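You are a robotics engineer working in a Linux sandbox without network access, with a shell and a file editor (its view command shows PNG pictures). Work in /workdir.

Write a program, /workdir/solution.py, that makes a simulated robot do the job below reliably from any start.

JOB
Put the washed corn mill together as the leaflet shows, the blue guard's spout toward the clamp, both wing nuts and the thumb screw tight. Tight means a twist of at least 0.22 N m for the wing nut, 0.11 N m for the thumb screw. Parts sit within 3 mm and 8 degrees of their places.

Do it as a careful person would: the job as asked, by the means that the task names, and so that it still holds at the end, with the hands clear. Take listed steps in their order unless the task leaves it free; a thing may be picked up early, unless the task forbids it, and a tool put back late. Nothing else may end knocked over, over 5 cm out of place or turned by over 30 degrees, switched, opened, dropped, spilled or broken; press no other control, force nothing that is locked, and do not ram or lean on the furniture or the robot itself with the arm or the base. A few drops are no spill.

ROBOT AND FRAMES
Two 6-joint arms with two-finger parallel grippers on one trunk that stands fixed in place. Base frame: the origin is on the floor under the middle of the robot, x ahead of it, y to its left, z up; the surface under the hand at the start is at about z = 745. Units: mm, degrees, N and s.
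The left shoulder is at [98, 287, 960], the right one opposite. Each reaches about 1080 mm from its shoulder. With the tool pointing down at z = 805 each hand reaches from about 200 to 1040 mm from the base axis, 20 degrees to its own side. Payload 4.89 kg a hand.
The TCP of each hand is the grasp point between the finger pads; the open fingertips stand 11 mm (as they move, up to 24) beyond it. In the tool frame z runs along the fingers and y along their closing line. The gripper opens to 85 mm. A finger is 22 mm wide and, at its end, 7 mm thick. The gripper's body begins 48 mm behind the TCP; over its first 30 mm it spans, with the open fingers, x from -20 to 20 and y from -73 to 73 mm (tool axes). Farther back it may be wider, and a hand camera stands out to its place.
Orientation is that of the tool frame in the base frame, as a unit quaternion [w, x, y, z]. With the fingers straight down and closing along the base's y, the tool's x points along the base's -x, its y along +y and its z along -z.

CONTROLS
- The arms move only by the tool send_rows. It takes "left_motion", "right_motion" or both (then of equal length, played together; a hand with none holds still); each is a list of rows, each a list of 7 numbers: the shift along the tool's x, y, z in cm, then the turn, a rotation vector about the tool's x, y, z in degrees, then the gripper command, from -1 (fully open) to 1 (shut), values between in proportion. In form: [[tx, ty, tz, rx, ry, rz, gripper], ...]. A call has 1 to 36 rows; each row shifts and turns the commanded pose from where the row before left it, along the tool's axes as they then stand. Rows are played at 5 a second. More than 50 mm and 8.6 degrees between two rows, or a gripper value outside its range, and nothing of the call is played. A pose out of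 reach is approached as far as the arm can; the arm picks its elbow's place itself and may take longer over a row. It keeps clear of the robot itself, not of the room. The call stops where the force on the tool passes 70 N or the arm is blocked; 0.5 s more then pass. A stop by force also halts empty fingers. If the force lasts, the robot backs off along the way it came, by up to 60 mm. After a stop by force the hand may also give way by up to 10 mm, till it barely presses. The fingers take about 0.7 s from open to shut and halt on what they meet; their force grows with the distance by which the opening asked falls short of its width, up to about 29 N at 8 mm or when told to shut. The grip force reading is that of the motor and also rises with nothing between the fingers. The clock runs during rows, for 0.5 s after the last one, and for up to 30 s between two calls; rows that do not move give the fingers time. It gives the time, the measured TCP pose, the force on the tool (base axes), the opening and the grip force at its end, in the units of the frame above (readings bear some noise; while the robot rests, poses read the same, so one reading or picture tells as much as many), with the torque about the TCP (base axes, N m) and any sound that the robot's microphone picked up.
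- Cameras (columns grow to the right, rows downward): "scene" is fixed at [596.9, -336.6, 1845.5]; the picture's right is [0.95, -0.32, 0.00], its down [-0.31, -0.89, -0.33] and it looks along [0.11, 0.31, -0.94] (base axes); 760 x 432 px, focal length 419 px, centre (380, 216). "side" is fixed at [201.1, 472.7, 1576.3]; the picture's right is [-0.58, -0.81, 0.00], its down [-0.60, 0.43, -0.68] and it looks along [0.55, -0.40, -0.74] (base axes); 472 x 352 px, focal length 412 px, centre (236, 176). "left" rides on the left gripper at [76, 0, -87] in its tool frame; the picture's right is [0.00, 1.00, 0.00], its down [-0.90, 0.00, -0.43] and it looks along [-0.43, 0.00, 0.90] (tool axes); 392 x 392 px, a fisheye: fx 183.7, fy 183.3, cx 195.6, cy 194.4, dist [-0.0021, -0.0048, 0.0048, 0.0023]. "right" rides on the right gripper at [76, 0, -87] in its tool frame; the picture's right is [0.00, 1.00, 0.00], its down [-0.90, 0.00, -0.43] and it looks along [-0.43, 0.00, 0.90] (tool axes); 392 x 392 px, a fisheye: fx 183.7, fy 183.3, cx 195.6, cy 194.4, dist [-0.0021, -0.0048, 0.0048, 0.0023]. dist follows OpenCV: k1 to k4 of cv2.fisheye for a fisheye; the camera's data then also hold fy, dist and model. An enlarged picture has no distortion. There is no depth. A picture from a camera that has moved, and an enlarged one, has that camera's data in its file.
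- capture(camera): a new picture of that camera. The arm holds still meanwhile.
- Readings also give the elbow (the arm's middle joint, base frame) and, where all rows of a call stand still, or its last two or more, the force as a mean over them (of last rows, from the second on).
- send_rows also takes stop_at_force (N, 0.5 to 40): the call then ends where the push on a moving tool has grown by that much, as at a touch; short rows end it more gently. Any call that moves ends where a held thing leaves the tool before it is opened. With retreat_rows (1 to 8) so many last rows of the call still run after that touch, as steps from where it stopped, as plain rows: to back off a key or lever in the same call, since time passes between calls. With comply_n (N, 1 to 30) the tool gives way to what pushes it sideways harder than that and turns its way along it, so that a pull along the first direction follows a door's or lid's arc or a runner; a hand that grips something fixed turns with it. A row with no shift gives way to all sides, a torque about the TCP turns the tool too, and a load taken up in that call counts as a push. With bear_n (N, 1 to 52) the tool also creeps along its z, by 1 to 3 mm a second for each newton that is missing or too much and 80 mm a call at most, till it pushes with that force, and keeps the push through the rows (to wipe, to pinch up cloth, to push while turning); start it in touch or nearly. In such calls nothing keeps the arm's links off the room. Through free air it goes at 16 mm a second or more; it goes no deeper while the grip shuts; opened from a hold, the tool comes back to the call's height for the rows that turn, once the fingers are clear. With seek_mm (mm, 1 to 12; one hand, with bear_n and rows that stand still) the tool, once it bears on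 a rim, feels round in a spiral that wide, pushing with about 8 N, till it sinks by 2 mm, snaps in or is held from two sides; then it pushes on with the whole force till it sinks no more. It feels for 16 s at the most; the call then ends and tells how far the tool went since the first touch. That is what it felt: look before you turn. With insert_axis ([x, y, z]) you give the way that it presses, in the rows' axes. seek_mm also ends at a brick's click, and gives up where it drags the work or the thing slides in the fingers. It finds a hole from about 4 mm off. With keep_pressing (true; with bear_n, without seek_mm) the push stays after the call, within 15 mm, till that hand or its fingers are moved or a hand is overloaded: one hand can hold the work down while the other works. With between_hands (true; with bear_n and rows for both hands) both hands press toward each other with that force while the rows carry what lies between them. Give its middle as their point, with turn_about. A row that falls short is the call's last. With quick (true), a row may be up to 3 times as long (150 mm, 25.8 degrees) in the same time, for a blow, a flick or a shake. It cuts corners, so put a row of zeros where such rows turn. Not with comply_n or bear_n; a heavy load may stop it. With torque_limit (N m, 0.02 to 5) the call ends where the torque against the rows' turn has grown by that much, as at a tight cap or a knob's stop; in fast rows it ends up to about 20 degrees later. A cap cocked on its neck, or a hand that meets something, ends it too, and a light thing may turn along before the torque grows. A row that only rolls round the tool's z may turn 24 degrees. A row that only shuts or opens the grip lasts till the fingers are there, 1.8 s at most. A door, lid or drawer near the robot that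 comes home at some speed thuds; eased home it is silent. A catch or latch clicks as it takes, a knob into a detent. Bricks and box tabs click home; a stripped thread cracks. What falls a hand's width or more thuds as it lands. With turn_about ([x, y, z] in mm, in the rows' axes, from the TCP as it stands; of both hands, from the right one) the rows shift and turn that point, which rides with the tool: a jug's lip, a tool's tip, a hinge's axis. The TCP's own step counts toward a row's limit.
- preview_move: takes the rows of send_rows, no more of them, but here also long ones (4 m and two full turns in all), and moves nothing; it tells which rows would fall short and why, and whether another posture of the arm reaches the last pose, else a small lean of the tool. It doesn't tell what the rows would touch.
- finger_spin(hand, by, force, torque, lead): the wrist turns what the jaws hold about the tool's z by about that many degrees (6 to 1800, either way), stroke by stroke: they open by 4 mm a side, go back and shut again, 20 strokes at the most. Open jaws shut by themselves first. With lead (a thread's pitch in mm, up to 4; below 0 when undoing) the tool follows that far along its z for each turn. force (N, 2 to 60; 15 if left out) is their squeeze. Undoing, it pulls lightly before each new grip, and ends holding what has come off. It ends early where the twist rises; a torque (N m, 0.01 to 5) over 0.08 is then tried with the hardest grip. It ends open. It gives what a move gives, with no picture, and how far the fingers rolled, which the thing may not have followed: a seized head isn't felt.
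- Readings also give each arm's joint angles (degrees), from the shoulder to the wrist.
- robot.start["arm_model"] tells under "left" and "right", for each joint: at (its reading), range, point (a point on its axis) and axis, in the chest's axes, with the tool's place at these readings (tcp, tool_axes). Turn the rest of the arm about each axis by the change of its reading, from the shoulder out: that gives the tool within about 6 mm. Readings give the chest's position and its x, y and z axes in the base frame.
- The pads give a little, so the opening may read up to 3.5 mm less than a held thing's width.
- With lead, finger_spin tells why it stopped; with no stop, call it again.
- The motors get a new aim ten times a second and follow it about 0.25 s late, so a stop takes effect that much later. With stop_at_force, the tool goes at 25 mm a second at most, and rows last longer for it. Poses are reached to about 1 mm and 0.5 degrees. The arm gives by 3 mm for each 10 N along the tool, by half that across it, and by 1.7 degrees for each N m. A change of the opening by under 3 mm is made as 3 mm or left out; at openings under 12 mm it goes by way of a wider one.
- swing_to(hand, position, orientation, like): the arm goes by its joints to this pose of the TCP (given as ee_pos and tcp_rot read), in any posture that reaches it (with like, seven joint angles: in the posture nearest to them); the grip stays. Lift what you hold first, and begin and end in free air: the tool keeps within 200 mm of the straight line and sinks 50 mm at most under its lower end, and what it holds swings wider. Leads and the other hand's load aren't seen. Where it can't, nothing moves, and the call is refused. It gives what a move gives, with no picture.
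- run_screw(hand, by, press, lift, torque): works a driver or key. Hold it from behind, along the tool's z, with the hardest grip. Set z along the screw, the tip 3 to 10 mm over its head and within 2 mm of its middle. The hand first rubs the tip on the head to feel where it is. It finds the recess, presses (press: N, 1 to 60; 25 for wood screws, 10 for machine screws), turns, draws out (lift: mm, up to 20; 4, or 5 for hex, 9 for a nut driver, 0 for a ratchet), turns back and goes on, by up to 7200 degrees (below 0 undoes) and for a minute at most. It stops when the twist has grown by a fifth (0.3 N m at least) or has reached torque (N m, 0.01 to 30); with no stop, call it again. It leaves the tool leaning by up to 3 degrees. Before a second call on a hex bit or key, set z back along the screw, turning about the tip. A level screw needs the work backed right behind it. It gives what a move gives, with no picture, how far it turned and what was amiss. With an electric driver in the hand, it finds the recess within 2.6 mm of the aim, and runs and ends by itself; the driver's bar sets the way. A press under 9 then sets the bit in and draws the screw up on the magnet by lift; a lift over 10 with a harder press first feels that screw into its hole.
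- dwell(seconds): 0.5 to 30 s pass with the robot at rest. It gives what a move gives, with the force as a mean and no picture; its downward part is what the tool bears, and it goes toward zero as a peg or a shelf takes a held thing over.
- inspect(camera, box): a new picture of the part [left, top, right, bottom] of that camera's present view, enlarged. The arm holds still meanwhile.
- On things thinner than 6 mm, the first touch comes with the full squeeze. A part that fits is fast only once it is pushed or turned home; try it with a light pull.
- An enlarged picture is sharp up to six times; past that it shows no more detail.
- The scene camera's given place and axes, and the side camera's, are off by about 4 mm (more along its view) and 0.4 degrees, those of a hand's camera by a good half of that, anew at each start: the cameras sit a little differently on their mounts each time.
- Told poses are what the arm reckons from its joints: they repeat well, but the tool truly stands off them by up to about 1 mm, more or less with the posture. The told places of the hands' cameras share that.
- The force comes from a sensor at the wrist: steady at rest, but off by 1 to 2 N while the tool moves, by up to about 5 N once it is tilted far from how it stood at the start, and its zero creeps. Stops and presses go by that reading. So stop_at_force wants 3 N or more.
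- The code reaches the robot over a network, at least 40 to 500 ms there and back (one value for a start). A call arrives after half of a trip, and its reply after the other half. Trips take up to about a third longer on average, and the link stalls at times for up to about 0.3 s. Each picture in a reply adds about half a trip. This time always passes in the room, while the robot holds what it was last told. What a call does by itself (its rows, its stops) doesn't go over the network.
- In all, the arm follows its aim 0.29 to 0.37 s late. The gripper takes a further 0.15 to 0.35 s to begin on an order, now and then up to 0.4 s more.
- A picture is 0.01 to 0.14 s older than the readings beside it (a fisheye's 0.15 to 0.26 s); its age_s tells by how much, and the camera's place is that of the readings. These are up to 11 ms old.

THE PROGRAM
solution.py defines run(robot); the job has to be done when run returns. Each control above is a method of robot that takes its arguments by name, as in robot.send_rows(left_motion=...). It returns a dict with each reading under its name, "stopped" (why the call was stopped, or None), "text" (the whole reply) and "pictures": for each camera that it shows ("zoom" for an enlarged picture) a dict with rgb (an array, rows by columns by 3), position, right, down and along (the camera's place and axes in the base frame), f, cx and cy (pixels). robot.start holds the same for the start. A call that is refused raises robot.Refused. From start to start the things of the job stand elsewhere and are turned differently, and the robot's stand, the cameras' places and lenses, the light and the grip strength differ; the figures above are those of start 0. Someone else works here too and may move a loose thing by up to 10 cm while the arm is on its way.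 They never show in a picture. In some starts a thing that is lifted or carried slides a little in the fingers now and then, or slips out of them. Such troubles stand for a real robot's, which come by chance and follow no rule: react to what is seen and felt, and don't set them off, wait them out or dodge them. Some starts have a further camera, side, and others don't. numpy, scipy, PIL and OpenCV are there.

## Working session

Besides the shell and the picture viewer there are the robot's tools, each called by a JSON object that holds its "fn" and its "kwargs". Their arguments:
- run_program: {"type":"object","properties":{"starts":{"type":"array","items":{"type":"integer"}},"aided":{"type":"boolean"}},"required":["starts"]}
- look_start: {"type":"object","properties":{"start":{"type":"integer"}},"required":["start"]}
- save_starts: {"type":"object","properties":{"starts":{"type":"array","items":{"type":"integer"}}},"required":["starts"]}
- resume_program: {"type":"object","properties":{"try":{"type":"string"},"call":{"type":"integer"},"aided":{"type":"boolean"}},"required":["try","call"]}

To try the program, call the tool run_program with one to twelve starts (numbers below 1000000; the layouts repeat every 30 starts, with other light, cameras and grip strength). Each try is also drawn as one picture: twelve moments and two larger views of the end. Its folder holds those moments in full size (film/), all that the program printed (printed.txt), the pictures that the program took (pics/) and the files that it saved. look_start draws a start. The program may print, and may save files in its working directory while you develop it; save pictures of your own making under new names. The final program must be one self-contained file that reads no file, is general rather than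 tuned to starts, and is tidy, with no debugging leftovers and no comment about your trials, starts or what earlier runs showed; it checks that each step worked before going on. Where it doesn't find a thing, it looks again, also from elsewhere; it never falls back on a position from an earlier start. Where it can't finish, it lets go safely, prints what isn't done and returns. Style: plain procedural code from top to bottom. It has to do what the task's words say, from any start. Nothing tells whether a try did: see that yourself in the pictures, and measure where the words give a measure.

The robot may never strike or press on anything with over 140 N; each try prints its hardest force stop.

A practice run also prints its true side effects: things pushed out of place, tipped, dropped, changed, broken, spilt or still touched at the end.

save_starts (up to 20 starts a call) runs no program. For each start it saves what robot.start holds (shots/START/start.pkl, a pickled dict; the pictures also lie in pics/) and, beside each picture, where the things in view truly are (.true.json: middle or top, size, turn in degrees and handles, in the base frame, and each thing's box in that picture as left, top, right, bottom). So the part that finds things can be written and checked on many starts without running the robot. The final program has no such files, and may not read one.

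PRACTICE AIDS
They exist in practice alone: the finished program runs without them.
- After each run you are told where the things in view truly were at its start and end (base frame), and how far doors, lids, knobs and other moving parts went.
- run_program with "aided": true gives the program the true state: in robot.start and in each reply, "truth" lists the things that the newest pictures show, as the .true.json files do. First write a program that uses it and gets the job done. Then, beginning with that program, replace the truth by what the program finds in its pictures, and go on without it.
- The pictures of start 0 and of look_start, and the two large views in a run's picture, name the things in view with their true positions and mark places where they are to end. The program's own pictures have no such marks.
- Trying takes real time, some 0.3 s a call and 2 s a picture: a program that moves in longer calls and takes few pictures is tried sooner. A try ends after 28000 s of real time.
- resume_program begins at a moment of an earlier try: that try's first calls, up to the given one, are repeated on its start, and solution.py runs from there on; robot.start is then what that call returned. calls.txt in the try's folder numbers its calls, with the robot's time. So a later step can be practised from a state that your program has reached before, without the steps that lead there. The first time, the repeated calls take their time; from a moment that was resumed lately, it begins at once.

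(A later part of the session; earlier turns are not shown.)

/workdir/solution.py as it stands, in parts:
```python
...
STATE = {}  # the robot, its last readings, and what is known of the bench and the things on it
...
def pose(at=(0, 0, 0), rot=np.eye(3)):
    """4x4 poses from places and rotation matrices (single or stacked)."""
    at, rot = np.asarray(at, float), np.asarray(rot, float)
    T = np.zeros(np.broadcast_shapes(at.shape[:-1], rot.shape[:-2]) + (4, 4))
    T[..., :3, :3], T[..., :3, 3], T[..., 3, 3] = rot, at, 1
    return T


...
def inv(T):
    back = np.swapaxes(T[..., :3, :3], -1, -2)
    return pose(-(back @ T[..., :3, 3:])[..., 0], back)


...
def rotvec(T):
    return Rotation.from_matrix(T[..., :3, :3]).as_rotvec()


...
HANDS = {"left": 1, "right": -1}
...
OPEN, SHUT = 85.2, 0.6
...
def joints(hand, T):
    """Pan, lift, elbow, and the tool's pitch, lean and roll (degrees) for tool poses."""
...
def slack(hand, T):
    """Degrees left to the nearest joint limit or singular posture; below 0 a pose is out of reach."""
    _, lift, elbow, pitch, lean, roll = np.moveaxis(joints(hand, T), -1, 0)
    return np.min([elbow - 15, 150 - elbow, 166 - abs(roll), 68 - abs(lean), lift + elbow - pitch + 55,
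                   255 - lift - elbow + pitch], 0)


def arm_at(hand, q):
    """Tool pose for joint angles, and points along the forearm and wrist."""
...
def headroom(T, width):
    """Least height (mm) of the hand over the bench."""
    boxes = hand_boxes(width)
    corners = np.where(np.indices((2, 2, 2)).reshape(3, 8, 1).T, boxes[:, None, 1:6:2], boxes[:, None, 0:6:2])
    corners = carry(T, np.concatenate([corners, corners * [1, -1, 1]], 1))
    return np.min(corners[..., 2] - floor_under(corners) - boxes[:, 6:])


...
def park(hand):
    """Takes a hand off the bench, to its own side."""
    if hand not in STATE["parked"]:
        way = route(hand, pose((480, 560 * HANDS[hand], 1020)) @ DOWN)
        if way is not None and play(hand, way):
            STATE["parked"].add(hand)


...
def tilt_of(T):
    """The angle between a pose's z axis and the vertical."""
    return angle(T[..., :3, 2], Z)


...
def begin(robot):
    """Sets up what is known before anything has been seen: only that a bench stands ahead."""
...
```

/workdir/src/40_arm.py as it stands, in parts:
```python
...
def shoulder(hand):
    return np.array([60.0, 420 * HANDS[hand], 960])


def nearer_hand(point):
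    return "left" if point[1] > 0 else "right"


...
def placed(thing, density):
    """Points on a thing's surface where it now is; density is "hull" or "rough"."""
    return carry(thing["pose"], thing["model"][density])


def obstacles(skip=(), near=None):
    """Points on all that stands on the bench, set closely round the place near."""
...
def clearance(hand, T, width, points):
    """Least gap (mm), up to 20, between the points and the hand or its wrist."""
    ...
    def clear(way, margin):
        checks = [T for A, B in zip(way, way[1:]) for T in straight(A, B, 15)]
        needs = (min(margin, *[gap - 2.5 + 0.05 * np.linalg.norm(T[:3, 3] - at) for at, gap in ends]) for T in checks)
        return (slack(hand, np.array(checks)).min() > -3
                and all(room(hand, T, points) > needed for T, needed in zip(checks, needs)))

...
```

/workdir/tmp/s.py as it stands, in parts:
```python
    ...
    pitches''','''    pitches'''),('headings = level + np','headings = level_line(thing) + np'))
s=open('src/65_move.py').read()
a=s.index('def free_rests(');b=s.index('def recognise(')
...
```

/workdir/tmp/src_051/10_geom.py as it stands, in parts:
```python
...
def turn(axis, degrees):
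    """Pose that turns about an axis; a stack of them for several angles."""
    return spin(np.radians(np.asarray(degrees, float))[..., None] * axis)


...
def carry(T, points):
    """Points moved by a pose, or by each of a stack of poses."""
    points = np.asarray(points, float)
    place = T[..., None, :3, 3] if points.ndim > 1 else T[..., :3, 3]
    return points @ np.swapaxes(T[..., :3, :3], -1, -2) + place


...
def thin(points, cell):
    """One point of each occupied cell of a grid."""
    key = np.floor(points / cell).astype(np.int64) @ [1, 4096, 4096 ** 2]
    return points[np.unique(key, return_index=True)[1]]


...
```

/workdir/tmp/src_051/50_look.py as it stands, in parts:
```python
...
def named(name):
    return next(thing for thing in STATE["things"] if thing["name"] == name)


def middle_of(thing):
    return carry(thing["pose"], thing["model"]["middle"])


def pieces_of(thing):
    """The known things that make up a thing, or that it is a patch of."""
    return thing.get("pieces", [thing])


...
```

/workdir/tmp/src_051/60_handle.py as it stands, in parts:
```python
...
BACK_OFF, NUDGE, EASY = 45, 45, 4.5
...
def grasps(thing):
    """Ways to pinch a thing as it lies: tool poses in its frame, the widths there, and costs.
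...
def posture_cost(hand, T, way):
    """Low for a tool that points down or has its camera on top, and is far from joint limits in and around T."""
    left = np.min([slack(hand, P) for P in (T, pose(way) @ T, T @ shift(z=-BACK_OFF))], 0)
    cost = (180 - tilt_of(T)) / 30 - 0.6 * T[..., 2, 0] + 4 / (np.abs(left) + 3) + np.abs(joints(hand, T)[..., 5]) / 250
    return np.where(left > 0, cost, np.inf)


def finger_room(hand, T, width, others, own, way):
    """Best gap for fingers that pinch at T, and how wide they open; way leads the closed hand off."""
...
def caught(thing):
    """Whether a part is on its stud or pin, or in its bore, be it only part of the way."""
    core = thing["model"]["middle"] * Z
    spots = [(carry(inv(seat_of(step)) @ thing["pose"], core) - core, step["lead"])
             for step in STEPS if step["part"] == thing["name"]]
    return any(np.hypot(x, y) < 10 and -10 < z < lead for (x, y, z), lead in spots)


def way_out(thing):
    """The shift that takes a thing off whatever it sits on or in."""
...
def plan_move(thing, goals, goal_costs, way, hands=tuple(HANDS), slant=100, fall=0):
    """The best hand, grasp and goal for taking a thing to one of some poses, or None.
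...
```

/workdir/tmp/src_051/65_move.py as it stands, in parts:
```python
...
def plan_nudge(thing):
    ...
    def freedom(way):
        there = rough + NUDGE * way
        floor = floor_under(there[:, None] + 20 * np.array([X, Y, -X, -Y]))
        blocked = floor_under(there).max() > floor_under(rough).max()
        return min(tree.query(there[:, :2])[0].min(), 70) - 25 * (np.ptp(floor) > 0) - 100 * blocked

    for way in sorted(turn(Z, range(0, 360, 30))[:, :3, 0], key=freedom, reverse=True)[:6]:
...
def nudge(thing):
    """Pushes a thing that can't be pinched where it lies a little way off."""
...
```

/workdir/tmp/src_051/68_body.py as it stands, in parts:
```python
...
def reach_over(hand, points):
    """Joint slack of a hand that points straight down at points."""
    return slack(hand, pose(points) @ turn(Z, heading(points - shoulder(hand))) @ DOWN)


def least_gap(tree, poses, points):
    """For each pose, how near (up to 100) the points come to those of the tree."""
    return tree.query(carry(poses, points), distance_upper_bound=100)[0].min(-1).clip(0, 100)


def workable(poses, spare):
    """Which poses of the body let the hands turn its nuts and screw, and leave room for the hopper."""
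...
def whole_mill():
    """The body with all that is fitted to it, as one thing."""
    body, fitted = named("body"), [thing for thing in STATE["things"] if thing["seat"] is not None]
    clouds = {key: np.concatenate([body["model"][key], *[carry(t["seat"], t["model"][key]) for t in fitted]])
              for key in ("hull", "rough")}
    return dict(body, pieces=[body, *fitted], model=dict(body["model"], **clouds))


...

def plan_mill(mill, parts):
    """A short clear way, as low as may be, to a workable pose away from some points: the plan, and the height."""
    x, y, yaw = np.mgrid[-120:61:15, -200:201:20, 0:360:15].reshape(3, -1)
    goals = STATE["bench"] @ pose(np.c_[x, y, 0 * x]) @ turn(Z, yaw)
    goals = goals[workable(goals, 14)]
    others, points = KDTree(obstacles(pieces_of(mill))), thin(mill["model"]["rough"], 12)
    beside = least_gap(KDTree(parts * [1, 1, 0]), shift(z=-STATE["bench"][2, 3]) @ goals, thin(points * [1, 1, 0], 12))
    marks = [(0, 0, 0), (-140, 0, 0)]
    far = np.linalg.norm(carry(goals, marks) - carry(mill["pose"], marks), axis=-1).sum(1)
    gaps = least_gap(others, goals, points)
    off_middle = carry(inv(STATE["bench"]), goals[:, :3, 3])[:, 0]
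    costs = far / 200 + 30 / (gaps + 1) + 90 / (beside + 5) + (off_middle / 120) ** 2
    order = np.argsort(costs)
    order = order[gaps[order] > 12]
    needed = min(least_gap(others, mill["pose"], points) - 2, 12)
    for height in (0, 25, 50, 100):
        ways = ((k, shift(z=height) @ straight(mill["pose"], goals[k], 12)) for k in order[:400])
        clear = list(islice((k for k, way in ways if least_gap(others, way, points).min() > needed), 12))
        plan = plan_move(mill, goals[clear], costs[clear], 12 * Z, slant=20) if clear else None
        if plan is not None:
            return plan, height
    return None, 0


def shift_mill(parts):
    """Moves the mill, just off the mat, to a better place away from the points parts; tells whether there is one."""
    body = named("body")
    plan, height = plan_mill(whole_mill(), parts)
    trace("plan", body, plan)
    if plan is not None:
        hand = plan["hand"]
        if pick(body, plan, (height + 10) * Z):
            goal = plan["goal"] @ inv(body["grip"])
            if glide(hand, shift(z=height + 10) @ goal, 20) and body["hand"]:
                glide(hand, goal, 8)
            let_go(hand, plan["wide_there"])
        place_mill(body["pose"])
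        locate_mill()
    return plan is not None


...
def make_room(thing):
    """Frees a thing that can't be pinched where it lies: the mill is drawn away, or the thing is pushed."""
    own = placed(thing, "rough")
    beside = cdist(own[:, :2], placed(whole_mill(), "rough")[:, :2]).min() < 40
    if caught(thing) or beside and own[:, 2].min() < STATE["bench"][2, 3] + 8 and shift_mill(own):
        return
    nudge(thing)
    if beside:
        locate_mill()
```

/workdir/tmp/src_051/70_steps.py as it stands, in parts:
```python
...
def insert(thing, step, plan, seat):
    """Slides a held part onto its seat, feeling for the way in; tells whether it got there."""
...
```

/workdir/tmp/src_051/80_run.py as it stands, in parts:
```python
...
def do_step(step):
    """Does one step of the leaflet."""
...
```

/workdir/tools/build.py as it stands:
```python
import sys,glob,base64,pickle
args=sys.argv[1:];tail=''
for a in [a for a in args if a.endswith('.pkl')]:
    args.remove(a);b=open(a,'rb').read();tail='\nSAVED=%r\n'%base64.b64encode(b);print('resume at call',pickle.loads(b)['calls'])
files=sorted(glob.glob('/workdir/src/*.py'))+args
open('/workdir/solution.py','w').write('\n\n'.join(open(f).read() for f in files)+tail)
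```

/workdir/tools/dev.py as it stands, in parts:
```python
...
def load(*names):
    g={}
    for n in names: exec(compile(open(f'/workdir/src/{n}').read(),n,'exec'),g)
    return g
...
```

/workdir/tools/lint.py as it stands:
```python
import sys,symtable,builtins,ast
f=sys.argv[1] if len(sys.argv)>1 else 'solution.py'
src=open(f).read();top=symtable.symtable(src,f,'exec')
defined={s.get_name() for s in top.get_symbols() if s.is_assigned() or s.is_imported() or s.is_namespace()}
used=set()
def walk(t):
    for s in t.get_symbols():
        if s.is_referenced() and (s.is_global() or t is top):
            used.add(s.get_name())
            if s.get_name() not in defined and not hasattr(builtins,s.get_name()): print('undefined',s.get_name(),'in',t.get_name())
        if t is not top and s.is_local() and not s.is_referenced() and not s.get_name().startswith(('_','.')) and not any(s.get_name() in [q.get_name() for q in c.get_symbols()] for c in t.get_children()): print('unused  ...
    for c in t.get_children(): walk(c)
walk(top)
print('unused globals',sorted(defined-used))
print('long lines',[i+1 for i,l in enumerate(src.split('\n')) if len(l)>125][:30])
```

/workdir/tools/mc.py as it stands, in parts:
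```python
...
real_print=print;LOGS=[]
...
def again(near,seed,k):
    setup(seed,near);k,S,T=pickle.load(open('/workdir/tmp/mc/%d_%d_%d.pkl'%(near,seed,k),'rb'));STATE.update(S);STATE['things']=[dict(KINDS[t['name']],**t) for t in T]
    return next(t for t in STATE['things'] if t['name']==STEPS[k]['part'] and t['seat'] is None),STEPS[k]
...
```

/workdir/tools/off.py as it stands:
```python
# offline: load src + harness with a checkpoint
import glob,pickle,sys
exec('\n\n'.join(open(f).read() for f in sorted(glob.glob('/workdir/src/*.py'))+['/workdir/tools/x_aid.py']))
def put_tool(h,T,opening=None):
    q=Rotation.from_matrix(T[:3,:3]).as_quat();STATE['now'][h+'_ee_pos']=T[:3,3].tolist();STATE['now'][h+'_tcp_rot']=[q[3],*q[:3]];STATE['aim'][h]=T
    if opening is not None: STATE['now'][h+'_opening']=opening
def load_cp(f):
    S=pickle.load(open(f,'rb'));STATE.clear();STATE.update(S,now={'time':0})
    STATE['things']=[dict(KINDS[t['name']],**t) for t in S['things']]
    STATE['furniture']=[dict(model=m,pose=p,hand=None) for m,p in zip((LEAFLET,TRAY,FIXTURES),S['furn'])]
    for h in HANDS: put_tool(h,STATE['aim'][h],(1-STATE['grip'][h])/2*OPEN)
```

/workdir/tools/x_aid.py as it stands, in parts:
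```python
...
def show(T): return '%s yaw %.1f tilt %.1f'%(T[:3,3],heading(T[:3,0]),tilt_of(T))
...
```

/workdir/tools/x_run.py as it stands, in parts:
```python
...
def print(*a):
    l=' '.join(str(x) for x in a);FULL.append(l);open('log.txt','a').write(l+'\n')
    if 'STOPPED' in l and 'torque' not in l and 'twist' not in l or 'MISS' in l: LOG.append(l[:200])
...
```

```bash
cd /workdir; cat > tmp/zone.py <<'E'
def run(robot):
    import pickle
    begin(robot);R=[];rng=np.random.default_rng(1)
    for h in HANDS: park(h)
    n=0
    while n<1400:
        h=('left','right')[n%2]
        T=pose((rng.uniform(480,1100),rng.uniform(-650,650),rng.uniform(760,1200)),Rotation.random(random_state=rng.integers(1<<30)).as_matrix())
        if tilt_of(T)<78 or slack(h,T)<0 or headroom(T,OPEN)<0 or arm_at(h,joints(h,T))[1][:,2].min()<815: continue
        n+=1
        a,b=joints(h,STATE['aim'][h]),joints(h,T)
        way=np.array([arm_at(h,a+(b-a)*s)[0] for s in np.linspace(0,1,17)]);steps=inv(way[:-1])@way[1:]
        rows=np.c_[steps[:,:3,3]/10,np.degrees(rotvec(steps)),np.full(len(steps),-1)]
        try: txt=robot.preview_move(**{h+'_motion':rows.round(5).tolist()})['text']
        except robot.Refused as e: txt='REFUSED '+str(e)
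        txt=' / '.join(l for l in txt.split('\n') if 'short' in l or 'REFUSED' in l)
        R.append((h,T,b,txt))
    pickle.dump(R,open('zone.pkl','wb'));print('bad',sum(bool(r[3]) for r in R),'of',len(R))
E
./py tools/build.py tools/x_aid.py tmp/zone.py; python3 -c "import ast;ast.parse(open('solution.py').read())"
```

```text
(no output)
```

{"fn": "run_program", "kwargs": {"starts": [0], "aided": true}}

```text
start 0: the program ran to its end; ended at 182 s after 1402 calls; force stops 0; side effects: none; picture: runs/055_start0/film.png
truly, at the start (base frame, mm): mill body middle [804.0, -9.0, 826.0], turned -15.0 degrees; auger middle [1050.0, -290.0, 759.0], turned 179.0 degrees; ring burr middle [795.0, 394.0, 757.0], turned 165.0 degrees; hub burr middle [862.0, 310.0, 763.0], turned 92.0 degrees; meal guard middle [854.0, 175.0, 765.0], turned -171.0 degrees; thrust ring middle [841.0, -461.0, 757.0], turned -143.0 degrees; mill spring middle [879.0, -374.0, 761.0], turned 174.0 degrees; thrust cup middle [775.0, -170.0, 760.0], turned -173.0 degrees; mill yoke middle [930.0, 270.0, 779.0], turned 0.0 degrees; spacer sleeve middle [638.0, 327.0, 753.0], turned 91.0 degrees; fibre washer middle [705.0, 230.0, 766.0], turned -90.0 degrees; spacer sleeve middle [703.0, 331.0, 769.0], turned -115.0 degrees; fibre washer middle [705.0, 170.0, 766.0], turned -90.0 degrees; mill hopper middle [730.0, -279.0, 796.0], turned 90.0 degrees; wing nut middle [876.0, 375.0, 764.0], turned -144.0 degrees; wing nut middle [1010.0, 231.0, 755.0], turned 42.0 degrees
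truly, at the end (base frame, mm): mill body middle [804.0, -9.0, 826.0], turned -15.0 degrees; auger middle [1050.0, -290.0, 759.0], turned 179.0 degrees; ring burr middle [795.0, 394.0, 757.0], turned 165.0 degrees; hub burr middle [862.0, 310.0, 763.0], turned 92.0 degrees; meal guard middle [854.0, 175.0, 765.0], turned -171.0 degrees; thrust ring middle [841.0, -461.0, 757.0], turned -143.0 degrees; mill spring middle [879.0, -374.0, 761.0], turned 174.0 degrees; thrust cup middle [775.0, -170.0, 760.0], turned -173.0 degrees; mill yoke middle [930.0, 270.0, 779.0], turned 0.0 degrees; spacer sleeve middle [638.0, 327.0, 753.0], turned 91.0 degrees; fibre washer middle [705.0, 230.0, 766.0], turned -90.0 degrees; spacer sleeve middle [703.0, 331.0, 769.0], turned -115.0 degrees; fibre washer middle [705.0, 170.0, 766.0], turned -90.0 degrees; mill hopper middle [730.0, -279.0, 796.0], turned 90.0 degrees; wing nut middle [876.0, 375.0, 764.0], turned -144.0 degrees; wing nut middle [1010.0, 231.0, 755.0], turned 42.0 degrees
bad 1 of 1400
```

```bash
cd /workdir; cat > tmp/q.py <<'E'
import pickle,numpy as np
np.set_printoptions(precision=1,suppress=True)
for h,T,b,t in pickle.load(open('runs/055_start0/zone.pkl','rb')):
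    if t: print(h,T[:3,3],b,t[:300])
E
./py tmp/q.py
(timeout 560 ./py tools/mc.py 40 46 0 > tmp/mc0.txt 2>&1 &) ; timeout 560 ./py tools/mc.py 46 52 0 > tmp/mc1.txt 2>&1; sleep 5; cut -c1-230 tmp/mc0.txt tmp/mc1.txt
```

```text
left [524.8 301.2 785.5] [ 29.5  62.2 148.1 -42.7 -55.  151.6] left hand would fall short: row 16 (row 16: the arm would meet the robot's body; short by 11.0 mm and 3.0 degrees; no clear posture reaches the last pose from here; it does with the tool turned by [7.0, -1.0, 13.0] degrees about the base axes)
seed 40 done 33s
41 9 yoke [  31. -127.   14.] 95  | right pick 5(0) place 68 w 14 cost 10.9 ; right pick 5(0) place 68 w 14 cost 8.3 ; None ; right pick 0(-0) place 0 w 23 cost 1.0 5s
41 13 wing nut [ 63. 133.   7.] 122  | left pick 13(2) place 13 w 40 cost 72.9 ; left pick 13(2) place 13 w 40 cost 69.3 ; None ; left pick 47(-7) place 75 w 40 cost 11.1 8s
41 14 thumb screw [-163. -326.   -1.] 104  | right pick 20(-2) place 20 w 7 cost 32.2 ; right pick 20(-2) place 20 w 7 cost 26.7 ; None ; right pick 29(-5) place 75 w 31 cost 7.8 9s
seed 41 done 58s
42 12 wing nut [-167. -190.   -2.] 122  | right pick 17(3) place 17 w 40 cost 73.4 ; right pick 17(3) place 17 w 40 cost 70.6 ; None ; right pick 47(7) place 75 w 40 cost 10.0 11s
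42 14 thumb screw [-106.  -76.    8.] 104  | left pick 29(-0) place 29 w 7 cost 33.1 ; left pick 29(-0) place 29 w 7 cost 29.1 ; None ; left pick 44(-7) place 60 w 31 cost 8.5 16s
seed 42 done 67s
seed 43 done 35s
44 11 washer [-110.  210.   13.] 0  | left pick 60(9) place 14 w 22 cost 11.0 107s
44 13 wing nut [ 185. -235.   -2.] 122 FAIL no plan | None ; NUDGE [ 26. -46.   0.] ; None ; NUDGE [53.  0.  0.] ; None ; NUDGE [53.  0.  0.] ; None ; NUDGE None 3s
44 14 thumb screw [-174.  249.   -1.] 104  | right pick 1(0) place 1 w 7 cost 29.5 ; right pick 1(0) place 1 w 7 cost 26.0 ; None ; right pick 29(-5) place 75 w 31 cost 8.0 14s
seed 44 done 164s
45 13 wing nut [127. 162.   7.] 122  | left pick 13(2) place 13 w 40 cost 35.9 ; left pick 13(2) place 13 w 40 cost 32.4 ; None ; left pick 32(-5) place 90 w 40 cost 9.9 6s
seed 45 done 41s
46 9 yoke [-84. 113.  14.] 95  | left pick 16(3) place 69 w 14 cost 12.1 ; left pick 16(3) place 69 w 14 cost 8.7 ; None ; left pick 0(0) place 0 w 23 cost 1.2 6s
46 14 thumb screw [ -15. -268.    8.] 104  | right pick 15(0) place 15 w 7 cost 30.3 ; right pick 15(0) place 15 w 7 cost 25.6 ; None ; right pick 14(-2) place 90 w 31 cost 7.7 25s
seed 46 done 63s
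47 13 wing nut [-1.  3. 10.] 0  | None ; MILL right pick 15(-3) place 15 w 26 cost 9.2 ; left pick 0(0) place 0 w 17 cost 3.5 18s
47 14 thumb screw [-170.  297.   -1.] 104  | left pick 1(0) place 1 w 7 cost 29.6 ; left pick 1(0) place 1 w 7 cost 25.9 ; None ; right pick 14(-2) place 90 w 31 cost 8.2 13s
seed 47 done 71s
seed 48 done 42s
49 0 auger [-45. 200.  15.] 90  | right pick 0(0) place 0 w 30 cost 26.4 ; right pick 0(0) place 0 w 30 cost 24.2 ; None ; right pick 48(-7) place 45 w 14 cost 7.5 43s
49 6 cup [106. 291.   6.] 180  | left pick 45(-7) place 45 w 25 cost 25.1 ; left pick 45(-7) place 45 w 25 cost 22.1 ; None ; right pick 15(-3) place 75 w 25 cost 5.3 32s
seed 49 done 123s
seed 50 done 34s
51 0 auger [ 103. -107.   15.] 90  | right pick 0(-0) place 0 w 30 cost 25.9 ; right pick 0(-0) place 0 w 30 cost 23.5 ; None ; right pick 25(2) place 75 w 14 cost 7.2 24s
51 9 yoke [ 27. 132.  14.] 95  | left pick 5(0) place 68 w 14 cost 11.4 ; left pick 5(-0) place 68 w 14 cost 8.5 ; None ; left pick 0(-0) place 0 w 23 cost 1.2 4s
51 13 wing nut [  31. -365.    7.] 122  | right pick 2(0) place 2 w 40 cost 71.4 ; right pick 2(0) place 2 w 40 cost 69.8 ; None ; right pick 62(9) place 60 w 40 cost 9.7 11s
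seed 51 done 69s
```

```bash
cd /workdir; cat > tmp/q.py <<'E'
import sys;sys.argv=sys.argv[:1]
exec(open('/workdir/tools/mc.py').read())
th,st=again(0,44,13)
print('bench',show(STATE['bench']),'leaflet',show(inv(STATE['bench'])@STATE['furniture'][0]['pose']),'nut',middle_of(th),show(th['pose']))
holds,w,c=grasps(th);picks=th['pose']@holds
for h in HANDS:
    ok=np.isfinite(posture_cost(h,picks,way_out(th)));print(h,len(picks),ok.sum(),'reach',reach_over(h,middle_of(th)+20*Z),way_out(th))
    others=obstacles([th],middle_of(th));own=placed(th,'hull')
    g=[(finger_room(h,T,wd,others,own,way_out(th))[0],headroom(T,wd),clearance(h,T,wd,others),180-tilt_of(T),wd) for T,wd in list(zip(picks[ok],w[ok]))[::max(ok.sum()//300,1)]]
    g=np.array(sorted(g,reverse=True))
    if len(g): print(g[:6],'head ok',(g[:,1]>.5).sum(),'clear ok',(g[:,2]>.5).sum())
own=placed(th,'rough');print('nearest obstacle',cdist(own,obstacles([th])).min())
E
./py tmp/q.py
```

```text
bench [ 814.83 -190.14  753.95] yaw 0.0 tilt 0.0 leaflet [226.13  30.97  -4.21] yaw -7.0 tilt 0.0 nut [ 999.98 -425.59  752.01] [1002.53 -433.99  757.5 ] yaw -163.1 tilt 122.0
left 336 0 reach -15.0 [ 0.  0. 30.]
right 336 120 reach -15.0 [ 0.  0. 30.]
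[[ 0.12  0.78  0.39 32.   39.6 ]
 [ 0.12  0.78  0.39 32.   39.6 ]
 [-1.    0.31 -2.31 47.   39.6 ]
 [-1.   -2.42 -2.31 47.   39.6 ]
 [-1.   -2.61 -0.91 32.   39.6 ]
 [-1.   -2.61 -0.91 32.   39.6 ]] head ok 2 clear ok 24
nearest obstacle 45.8352674173074
```

```bash
cd /workdir; cat > tmp/e.py <<'E'
import sys; sys.path.insert(0,'tools'); from sub import sub
sub('src/65_move.py',
('''        return min(tree.query(there[:, :2])[0].min(), 70) - 25 * (np.ptp(floor) > 0) - 100 * blocked
''','''        stretch = max(np.linalg.norm(middle + NUDGE * way - shoulder(nearer_hand(middle))) - 920, 0)
        return min(tree.query(there[:, :2])[0].min(), 70) - 25 * (np.ptp(floor) > 0) - 100 * blocked - stretch
'''))
E
./py tmp/e.py; cat > tmp/q.py <<'E'
import sys;sys.argv=sys.argv[:1]
exec(open('/workdir/tools/mc.py').read())
th,st=again(0,44,13)
try: do_step(st);real_print('ok')
except RuntimeError as e: real_print('FAIL',e)
real_print(LOGS,middle_of(th))
E
./py tmp/q.py
(timeout 500 ./py tools/mc.py 52 59 0 > tmp/mc0.txt 2>&1 &) ; timeout 500 ./py tools/mc.py 60 65 1 > tmp/mc1.txt 2>&1; sleep 20; grep -hE "FAIL|NOROUTE|FEWVIEWS|NUDGE|BODY|seed" tmp/mc0.txt tmp/mc1.txt | cut -c1-260
```

```text
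FAIL no hold was found on the wing nut
['plan None', 'NUDGE [ 26. -46.   0.]', 'plan None', 'NUDGE [  0. -53.   0.]', 'plan None', 'NUDGE [ 0. 53.  0.]', 'plan None', 'NUDGE [  0. -53.   0.]', 'plan None', 'NUDGE [ 0. 53.  0.]', 'plan None', 'NUDGE [  0. -53.   0.]', 'plan None', 'NUDGE [ 0. 53.  0.]', 'plan None', 'NUDGE [  0. -53.   0.]', 'plan None', 'NUDGE [ 0. 53.  0.]', 'plan None', 'NUDGE [  0. -53.   0.]', 'plan None', 'NUDGE [ 0. 53.  0.]', 'plan None', 'NUDGE [  0. -53.   0.]', 'plan None', 'NUDGE [ 0. 53.  0.]', 'plan None', 'NUDGE [  0. -53.   0.]', 'plan None', 'NUDGE [ 0. 53.  0.]', 'plan None', 'NUDGE [  0. -53.   0.]'] [1022.48 -509.57  752.01]
seed 52 done 92s
seed 53 done 48s
seed 54 done 43s
seed 55 done 77s
seed 56 done 119s
seed 57 done 49s
seed 58 done 34s
60 11 washer [-184.   39.   -7.] 0 FAIL no hold was found on the washer | None ; MILL right pick 15(-3) place 15 w 26 cost 12.1 ; None ; MILL right pick 15(-3) place 15 w 26 cost 13.6 ; None ; MILL right pick 15(-3) place 15 w 26 cost 15.1 ; None ; MILL right 
seed 60 done 475s
```

```bash
cd /workdir; cat > tmp/q.py <<'E'
import sys;sys.argv=sys.argv[:1]
exec(open('/workdir/tools/mc.py').read())
th,st=again(1,60,11)
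print('bench',show(STATE['bench']),'body',show(inv(STATE['bench'])@named('body')['pose']),'washer',middle_of(th),show(th['pose']))
holds,w,c=grasps(th);picks=th['pose']@holds
own=placed(th,'rough');print('nearest obstacle',cdist(own,obstacles([th])).min(),'plan view to mill',cdist(own[:, :2], placed(whole_mill(), "rough")[:, :2]).min())
for h in HANDS:
    ok=np.isfinite(posture_cost(h,picks,way_out(th)));print(h,len(picks),ok.sum(),'reach',reach_over(h,middle_of(th)+20*Z),way_out(th))
    others=obstacles([th],middle_of(th));own=placed(th,'hull')
    g=[(finger_room(h,T,wd,others,own,way_out(th))[0],headroom(T,wd),clearance(h,T,wd,others),180-tilt_of(T),wd) for T,wd in list(zip(picks[ok],w[ok]))[::max(ok.sum()//300,1)]]
    g=np.array(sorted(g,reverse=True))
    if len(g): print(g[:4],'head ok',(g[:,1]>.5).sum(),'clear ok',(g[:,2]>.5).sum())
for i in range(3):
    t0=time.time();make_room(th);own=placed(th,'rough')
    real_print(LOGS,show(inv(STATE['bench'])@named('body')['pose']),cdist(own[:, :2], placed(whole_mill(), "rough")[:, :2]).min(),time.time()-t0);LOGS.clear()
E
timeout 500 ./py tmp/q.py
```

```text
bench [816.09 -89.52 753.78] yaw 0.1 tilt 0.0 body [-120.    0.    0.] yaw 120.0 tilt 0.0 washer [631.97 -50.96 746.33] [631.97 -50.96 744.38] yaw -121.5 tilt 0.0
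nearest obstacle 46.7323971768389 plan view to mill 10.952316938044195
left 1224 930 reach 56.0 [ 0.  0. 30.]
[[ -1.     1.    -8.73   0.    22.  ]
 [ -1.     1.    -9.04   0.    22.  ]
 [ -1.     1.    -9.68   0.    22.  ]
 [ -1.     1.   -10.02   0.    22.  ]] head ok 8 clear ok 69
right 1224 990 reach 56.0 [ 0.  0. 30.]
[[ -1.     1.    -8.73   0.    22.  ]
 [ -1.     1.    -9.07   0.    22.  ]
 [ -1.     1.   -12.43   0.    22.  ]
 [ -1.     1.   -13.58   0.    22.  ]] head ok 8 clear ok 61
['MILL right pick 15(-3) place 15 w 26 cost 12.1'] [-120.   -0.    0.] yaw 120.0 tilt 0.0 10.952018655806755 5.056684732437134
['MILL right pick 15(-3) place 15 w 26 cost 13.6'] [-120.   -0.    0.] yaw 120.0 tilt 0.0 10.952208728301304 5.046599864959717
['MILL right pick 15(-3) place 15 w 26 cost 15.1'] [-120.    0.    0.] yaw 120.0 tilt 0.0 10.952158094813948 4.856048345565796
```

```bash
cd /workdir; cat > tmp/e.py <<'E'
import sys; sys.path.insert(0,'tools'); from sub import sub
sub('src/68_body.py',
('''def plan_mill(mill, parts):
    """A short clear way, as low as may be, to a workable pose away from some points: the plan, and the height."""
''','''def plan_mill(mill, parts, apart):
    """A short, low and clear way to a workable pose that far apart from the points parts: the plan, and the height."""
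'''),
('''    order = order[gaps[order] > 12]
''','''    order = order[(gaps[order] > 12) & (beside[order] >= apart)]
'''),
('''def shift_mill(parts):
''','''def shift_mill(parts, apart=0):
'''),
('''plan_mill(whole_mill(), parts)''','''plan_mill(whole_mill(), parts, apart)'''),
('''    beside = cdist(own[:, :2], placed(whole_mill(), "rough")[:, :2]).min() < 40
    if caught(thing) or beside and own[:, 2].min() < STATE["bench"][2, 3] + 8 and shift_mill(own):
        return
    nudge(thing)
    if beside:
''','''    gap = cdist(own[:, :2], placed(whole_mill(), "rough")[:, :2]).min()
    if caught(thing) or gap < 40 and own[:, 2].min() < STATE["bench"][2, 3] + 8 and shift_mill(own, gap + 15):
        return
    nudge(thing)
    if gap < 40:
'''))
E
./py tmp/e.py; cat > tmp/q.py <<'E'
import sys;sys.argv=sys.argv[:1]
exec(open('/workdir/tools/mc.py').read())
th,st=again(1,60,11);t0=time.time()
try: do_step(st);real_print('ok')
except RuntimeError as e: real_print('FAIL',e)
real_print(LOGS,middle_of(th),time.time()-t0)
E
timeout 250 ./py tmp/q.py
(timeout 900 ./py tools/mc.py 61 66 1 > tmp/mc0.txt 2>&1 &) ; (timeout 900 ./py tools/mc.py 66 71 1 > tmp/mc1.txt 2>&1 &) ; sleep 300; grep -hE "FAIL|NOROUTE|FEWVIEWS|NUDGE|BODY|seed" tmp/mc0.txt tmp/mc1.txt | cut -c1-260
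```

```text
ok
['plan None', 'MILL right pick 15(-3) place 15 w 26 cost 10.3', 'plan left pick 0(0) place 0 w 22 cost 1.4'] [746.05 105.74 880.23] 14.897892236709595
61 10 washer [-102.   43.    2.] 0  | None ; MILL None ; NUDGE [  0. -53.   0.] ; right pick 0(0) place 0 w 22 cost 1.4 16s
61 11 washer [-79.  50.   2.] 0  | None ; MILL left pick 15(-3) place 15 w 26 cost 13.1 ; None ; MILL None ; NUDGE [ 26. -46.   0.] ; left pick 0(0) place 0 w 22 cost 1.5 26s
61 15 hopper [-67. 255.  27.] 72  | None ; MILL None ; NUDGE [46. 26.  0.] ; left pick 35(3) place 0 w 36 cost 4.6 30s
seed 61 done 181s
66 10 washer [-138.  215.    2.] 0 FAIL no plan | None ; MILL None ; NUDGE [26. 46.  0.] ; None ; MILL None ; NUDGE None 31s
66 11 washer [-36. 214.   2.] 0  | None ; MILL None ; NUDGE [26. 46.  0.] ; left pick 0(0) place 0 w 22 cost 1.3 14s
seed 66 done 219s
67 10 washer [-103.  131.    2.] 0  | None ; MILL None ; NUDGE [26. 46.  0.] ; left pick 0(0) place 0 w 22 cost 1.5 18s
```

```bash
cd /workdir; sleep 120; grep -hE "FAIL|NOROUTE|FEWVIEWS|BODY|seed" tmp/mc0.txt tmp/mc1.txt | cut -c1-260; cat > tmp/q.py <<'E'
import sys;sys.argv=sys.argv[:1]
exec(open('/workdir/tools/mc.py').read())
th,st=again(1,66,10)
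print('bench',show(STATE['bench']),'body',show(inv(STATE['bench'])@named('body')['pose']),'washer',middle_of(th),show(th['pose']))
own=placed(th,'rough');mill=whole_mill();gap=cdist(own[:, :2], placed(mill, "rough")[:, :2]).min();print('gap',gap,cdist(own,placed(mill,'rough')).min())
for apart in (0,gap+5,gap+15):
    p,hh=plan_mill(mill,own,apart)
    print(apart,p and (show(inv(STATE['bench'])@p['goal']),cdist(own[:,:2],carry(p['goal'],mill['model']['rough'])[:,:2]).min(),hh))
x, y, yaw = np.mgrid[-120:61:15, -200:201:20, 0:360:15].reshape(3, -1)
goals = STATE["bench"] @ pose(np.c_[x, y, 0 * x]) @ turn(Z, yaw);goals = goals[workable(goals, 14)];print('workable',len(goals))
others, points = KDTree(obstacles(pieces_of(mill))), thin(mill["model"]["rough"], 12);g=least_gap(others,goals,points);print('free',(g>12).sum(), 'now',least_gap(others, mill["pose"], points))
print('pick only',plan_move(mill,mill['pose'][None],0,12*Z,slant=20) is not None)
E
timeout 250 ./py tmp/q.py
```

```text
seed 61 done 181s
66 10 washer [-138.  215.    2.] 0 FAIL no plan | None ; MILL None ; NUDGE [26. 46.  0.] ; None ; MILL None ; NUDGE None 31s
seed 66 done 219s
seed 67 done 164s
bench [865.07 -89.53 754.02] yaw -0.1 tilt 0.0 body [-120.  160.    0.] yaw 165.0 tilt 0.0 washer [727.3  125.68 755.57] [727.3  125.68 753.62] yaw -92.3 tilt 0.0
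gap 11.556634646745254 26.2776033024756
0 None
16.556634646745252 None
26.556634646745252 None
workable 86
free 80 now 19.548338811291213
pick only False
```

```bash
cd /workdir; sleep 200; cut -c1-240 tmp/mc0.txt | tail -12; echo; cut -c1-240 tmp/mc1.txt | tail -12; pgrep -f mc.py | wc -l
```

```text
62 2 hub burr [-108. -104.    9.] 0  | None ; MILL left pick 0(-0) place 0 w 26 cost 4.8 ; left pick 0(0) place 0 w 26 cost 1.1 58s
62 4 thrust ring [-21.  16.   3.] 0  | None ; MILL left pick 0(-0) place 0 w 26 cost 6.6 ; left pick 0(0) place 0 w 27 cost 1.3 43s
62 6 cup [-39. -66.   6.] 180  | None ; MILL left pick 0(-0) place 0 w 26 cost 5.8 ; left pick 30(-5) place 60 w 25 cost 25.3 ; left pick 30(-5) place 60 w 25 cost 22.6 ; None ; left pick 30(-5) place 60 w 25 cost 5.4 101s
62 10 washer [-94. -38.   2.] 0  | None ; MILL None ; NUDGE [  0. -53.   0.] ; right pick 0(0) place 0 w 22 cost 1.4 29s
62 11 washer [ 17. -42.   2.] 0  | None ; MILL None ; NUDGE [-53.   0.   0.] ; left pick 0(0) place 0 w 22 cost 2.4 17s
62 12 wing nut [-10.  93.  10.] 0 FAIL no plan | None ; MILL None ; NUDGE None 17s
62 15 hopper [-42. 143.  27.] 72  | None ; MILL None ; NUDGE [-46.  26.   0.] ; left pick 35(3) place 0 w 36 cost 3.9 25s
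seed 62 done 356s
63 3 guard [-13. -29.  11.] 0  | right pick 30(5) place 30 w 24 cost 8.6 ; right pick 30(5) place 0 w 24 cost 4.3 ; None ; right pick 0(-0) place 0 w 61 cost 0.9 10s
63 4 thrust ring [-24.  92.   3.] 0  | None ; MILL right pick 0(-0) place 0 w 26 cost 7.5 ; right pick 0(0) place 0 w 27 cost 2.1 40s
63 6 cup [-61. 251.   6.] 180  | left pick 45(-7) place 45 w 25 cost 25.8 ; left pick 45(-7) place 45 w 25 cost 22.2 ; None ; left pick 15(-3) place 75 w 25 cost 5.2 89s
63 12 wing nut [-114.  229.   10.] 0  | None ; MILL left pick 15(-3) place 15 w 26 cost 9.5 ; left pick 15(-3) place 15 w 40 cost 5.3 15s

67 13 wing nut [-104.   98.    7.] 122  | None ; MILL None ; NUDGE [26. 46.  0.] ; None ; MILL None ; NUDGE [26. 46.  0.] ; left pick 28(5) place 28 w 40 cost 39.7 ; left pick 28(5) place 28 w 40 cost 35.2 ; None 33s
67 14 thumb screw [-125.  138.    8.] 104  | left pick 1(0) place 1 w 7 cost 29.3 ; left pick 1(0) place 1 w 7 cost 25.7 ; None ; left pick 29(-5) place 75 w 31 cost 8.7 15s
seed 67 done 164s
68 0 auger [ 12. 133.  15.] 90  | right pick 15(-3) place 15 w 30 cost 28.0 ; right pick 15(-3) place 15 w 30 cost 24.5 ; None ; right pick 25(2) place 75 w 14 cost 7.1 37s
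68 4 thrust ring [27. 69.  3.] 0  | None ; MILL right pick 0(-0) place 0 w 26 cost 5.1 ; left pick 0(0) place 0 w 27 cost 1.5 39s
68 5 spring [-77.  30.   6.] 0  | None ; MILL right pick 0(-0) place 0 w 26 cost 7.5 ; right pick 15(3) place 15 w 22 cost 3.8 29s
68 11 washer [-77.  22.   2.] 0  | None ; MILL right pick 15(-3) place 15 w 26 cost 11.5 ; None ; MILL right pick 15(-3) place 15 w 26 cost 11.1 ; left pick 0(0) place 0 w 22 cost 1.5 27s
68 12 wing nut [-49. 153.  10.] 0  | None ; MILL right pick 15(-3) place 15 w 26 cost 8.8 ; left pick 0(0) place 0 w 17 cost 0.7 21s
68 13 wing nut [-33. -58.  10.] 0  | None ; MILL right pick 15(-3) place 15 w 26 cost 8.6 ; left pick 0(0) place 0 w 17 cost 1.1 16s
68 14 thumb screw [-119.  104.    8.] 104  | None ; MILL right pick 15(-3) place 15 w 26 cost 8.6 ; left pick 14(2) place 90 w 31 cost 9.2 21s
68 15 hopper [-91.  45.  27.] 72  | None ; MILL right pick 15(-3) place 15 w 26 cost 11.5 ; right pick 23(3) place 0 w 36 cost 3.4 64s
seed 68 done 278s
4
```

```bash
cd /workdir; pkill -f mc.py; cat > tmp/q.py <<'E'
import sys;sys.argv=sys.argv[:1]
exec(open('/workdir/tools/mc.py').read())
for key in ((1,66,10),(1,62,12),(1,67,10),(1,61,10)):
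    th,st=again(*key);mill=whole_mill()
    print(key,'body',show(named('body')['pose']),'tried',len(mill['tried']))
    for s in (20,35,50):
        p=plan_move(mill,mill['pose'][None],0,12*Z,slant=s);print('  slant',s,p and (p['hand'],show(mill['pose']@p['hold']),p['cost']))
    holds,w,c=grasps(mill);picks=mill['pose']@holds
    for h in HANDS:
        ok=np.isfinite(posture_cost(h,picks,way_out(mill)))&(tilt_of(picks)>145)
        others=obstacles(pieces_of(mill),carry(mill['pose'],(-56,0,55)));own=placed(mill,'hull')
        g=sorted([(round(finger_room(h,T,wd,others,own,way_out(mill))[0],1),round(180-tilt_of(T)),round(clearance(h,T,33,own),1),round(clearance(h,T,33,others),1)) for T,wd in zip(picks[ok],w[ok])],reverse=True)
        print('  ',h,ok.sum(),[tuple(map(float,x)) for x in g[:5]],way_out(mill))
E
timeout 400 ./py tmp/q.py
```

```text
(1, 66, 10) body [745.37  70.7  754.02] yaw 164.9 tilt 0.0 tried 3
  slant 20 None
  slant 35 None
  slant 50 None
   left 13 [(-1.0, 30.0, -16.8, 20.0), (-1.0, 30.0, -19.3, 20.0), (-1.0, 30.0, -20.2, 20.0), (-1.0, 30.0, -20.2, 20.0), (-1.0, 15.0, -4.5, 20.0)] [ 0.  0. 30.]
   right 20 [(-1.0, 30.0, -16.8, 20.0), (-1.0, 30.0, -16.8, 20.0), (-1.0, 30.0, -19.3, 20.0), (-1.0, 30.0, -19.3, 20.0), (-1.0, 30.0, -20.2, 20.0)] [ 0.  0. 30.]
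(1, 62, 12) body [755.24  69.92 753.79] yaw 150.0 tilt 0.0 tried 5
  slant 20 None
  slant 35 None
  slant 50 None
   left 10 [(-1.0, 30.0, -16.8, 20.0), (-1.0, 30.0, -19.3, 20.0), (-1.0, 30.0, -20.2, 20.0), (-1.0, 30.0, -20.2, 20.0), (-1.0, 15.0, -12.0, 20.0)] [ 0.    0.   33.15]
   right 20 [(-1.0, 30.0, -16.8, 20.0), (-1.0, 30.0, -16.8, 20.0), (-1.0, 30.0, -19.3, 20.0), (-1.0, 30.0, -19.3, 20.0), (-1.0, 30.0, -20.2, 20.0)] [ 0.    0.   33.15]
(1, 67, 10) body [754.78  69.83 753.91] yaw 150.0 tilt 0.0 tried 1
  slant 20 None
  slant 35 None
  slant 50 None
   left 10 [(-1.0, 30.0, -16.8, 20.0), (-1.0, 30.0, -19.3, 20.0), (-1.0, 30.0, -20.2, 20.0), (-1.0, 30.0, -20.2, 20.0), (-1.0, 15.0, -12.1, 20.0)] [ 0.  0. 30.]
   right 20 [(-1.0, 30.0, -16.8, 20.0), (-1.0, 30.0, -16.8, 20.0), (-1.0, 30.0, -19.3, 20.0), (-1.0, 30.0, -19.3, 20.0), (-1.0, 30.0, -20.2, 20.0)] [ 0.  0. 30.]
(1, 61, 10) body [745.52  49.9  754.73] yaw -135.1 tilt 0.0 tried 1
  slant 20 ('left', '[782.17  86.45 820.95] yaw 44.9 tilt 165.0', np.float64(5.526722026350617))
  slant 35 ('left', '[782.17  86.45 820.95] yaw 44.9 tilt 165.0', np.float64(5.526722026350617))
  slant 50 ('left', '[782.17  86.45 820.95] yaw 44.9 tilt 165.0', np.float64(5.526722026350617))
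   left 36 [(2.2, 15.0, -1.5, 20.0), (2.2, 15.0, -1.5, 20.0), (-0.7, 15.0, -2.1, 20.0), (-1.0, 30.0, -3.9, 20.0), (-1.0, 30.0, -3.9, 20.0)] [ 0.  0. 30.]
   right 20 [(-1.0, 30.0, -16.8, 20.0), (-1.0, 30.0, -16.8, 20.0), (-1.0, 30.0, -19.3, 20.0), (-1.0, 30.0, -19.3, 20.0), (-1.0, 30.0, -20.2, 20.0)] [ 0.  0. 30.]
```

```bash
cd /workdir; ./py tools/build.py tools/x_aid.py tools/x_run.py; ./py tools/lint.py | grep -v "unused local"; diff -r src tmp/src_051 | grep -c '^[<>]'
```

```text
undefined SAVED in restore
unused globals ['begin_aided', 'get', 'run', 'txt']
long lines [1062, 2092, 2095, 2097, 2099, 2103, 2109, 2112, 2114, 2120, 2122, 2128, 2136, 2149, 2161, 2168, 2179, 2207]
31
```

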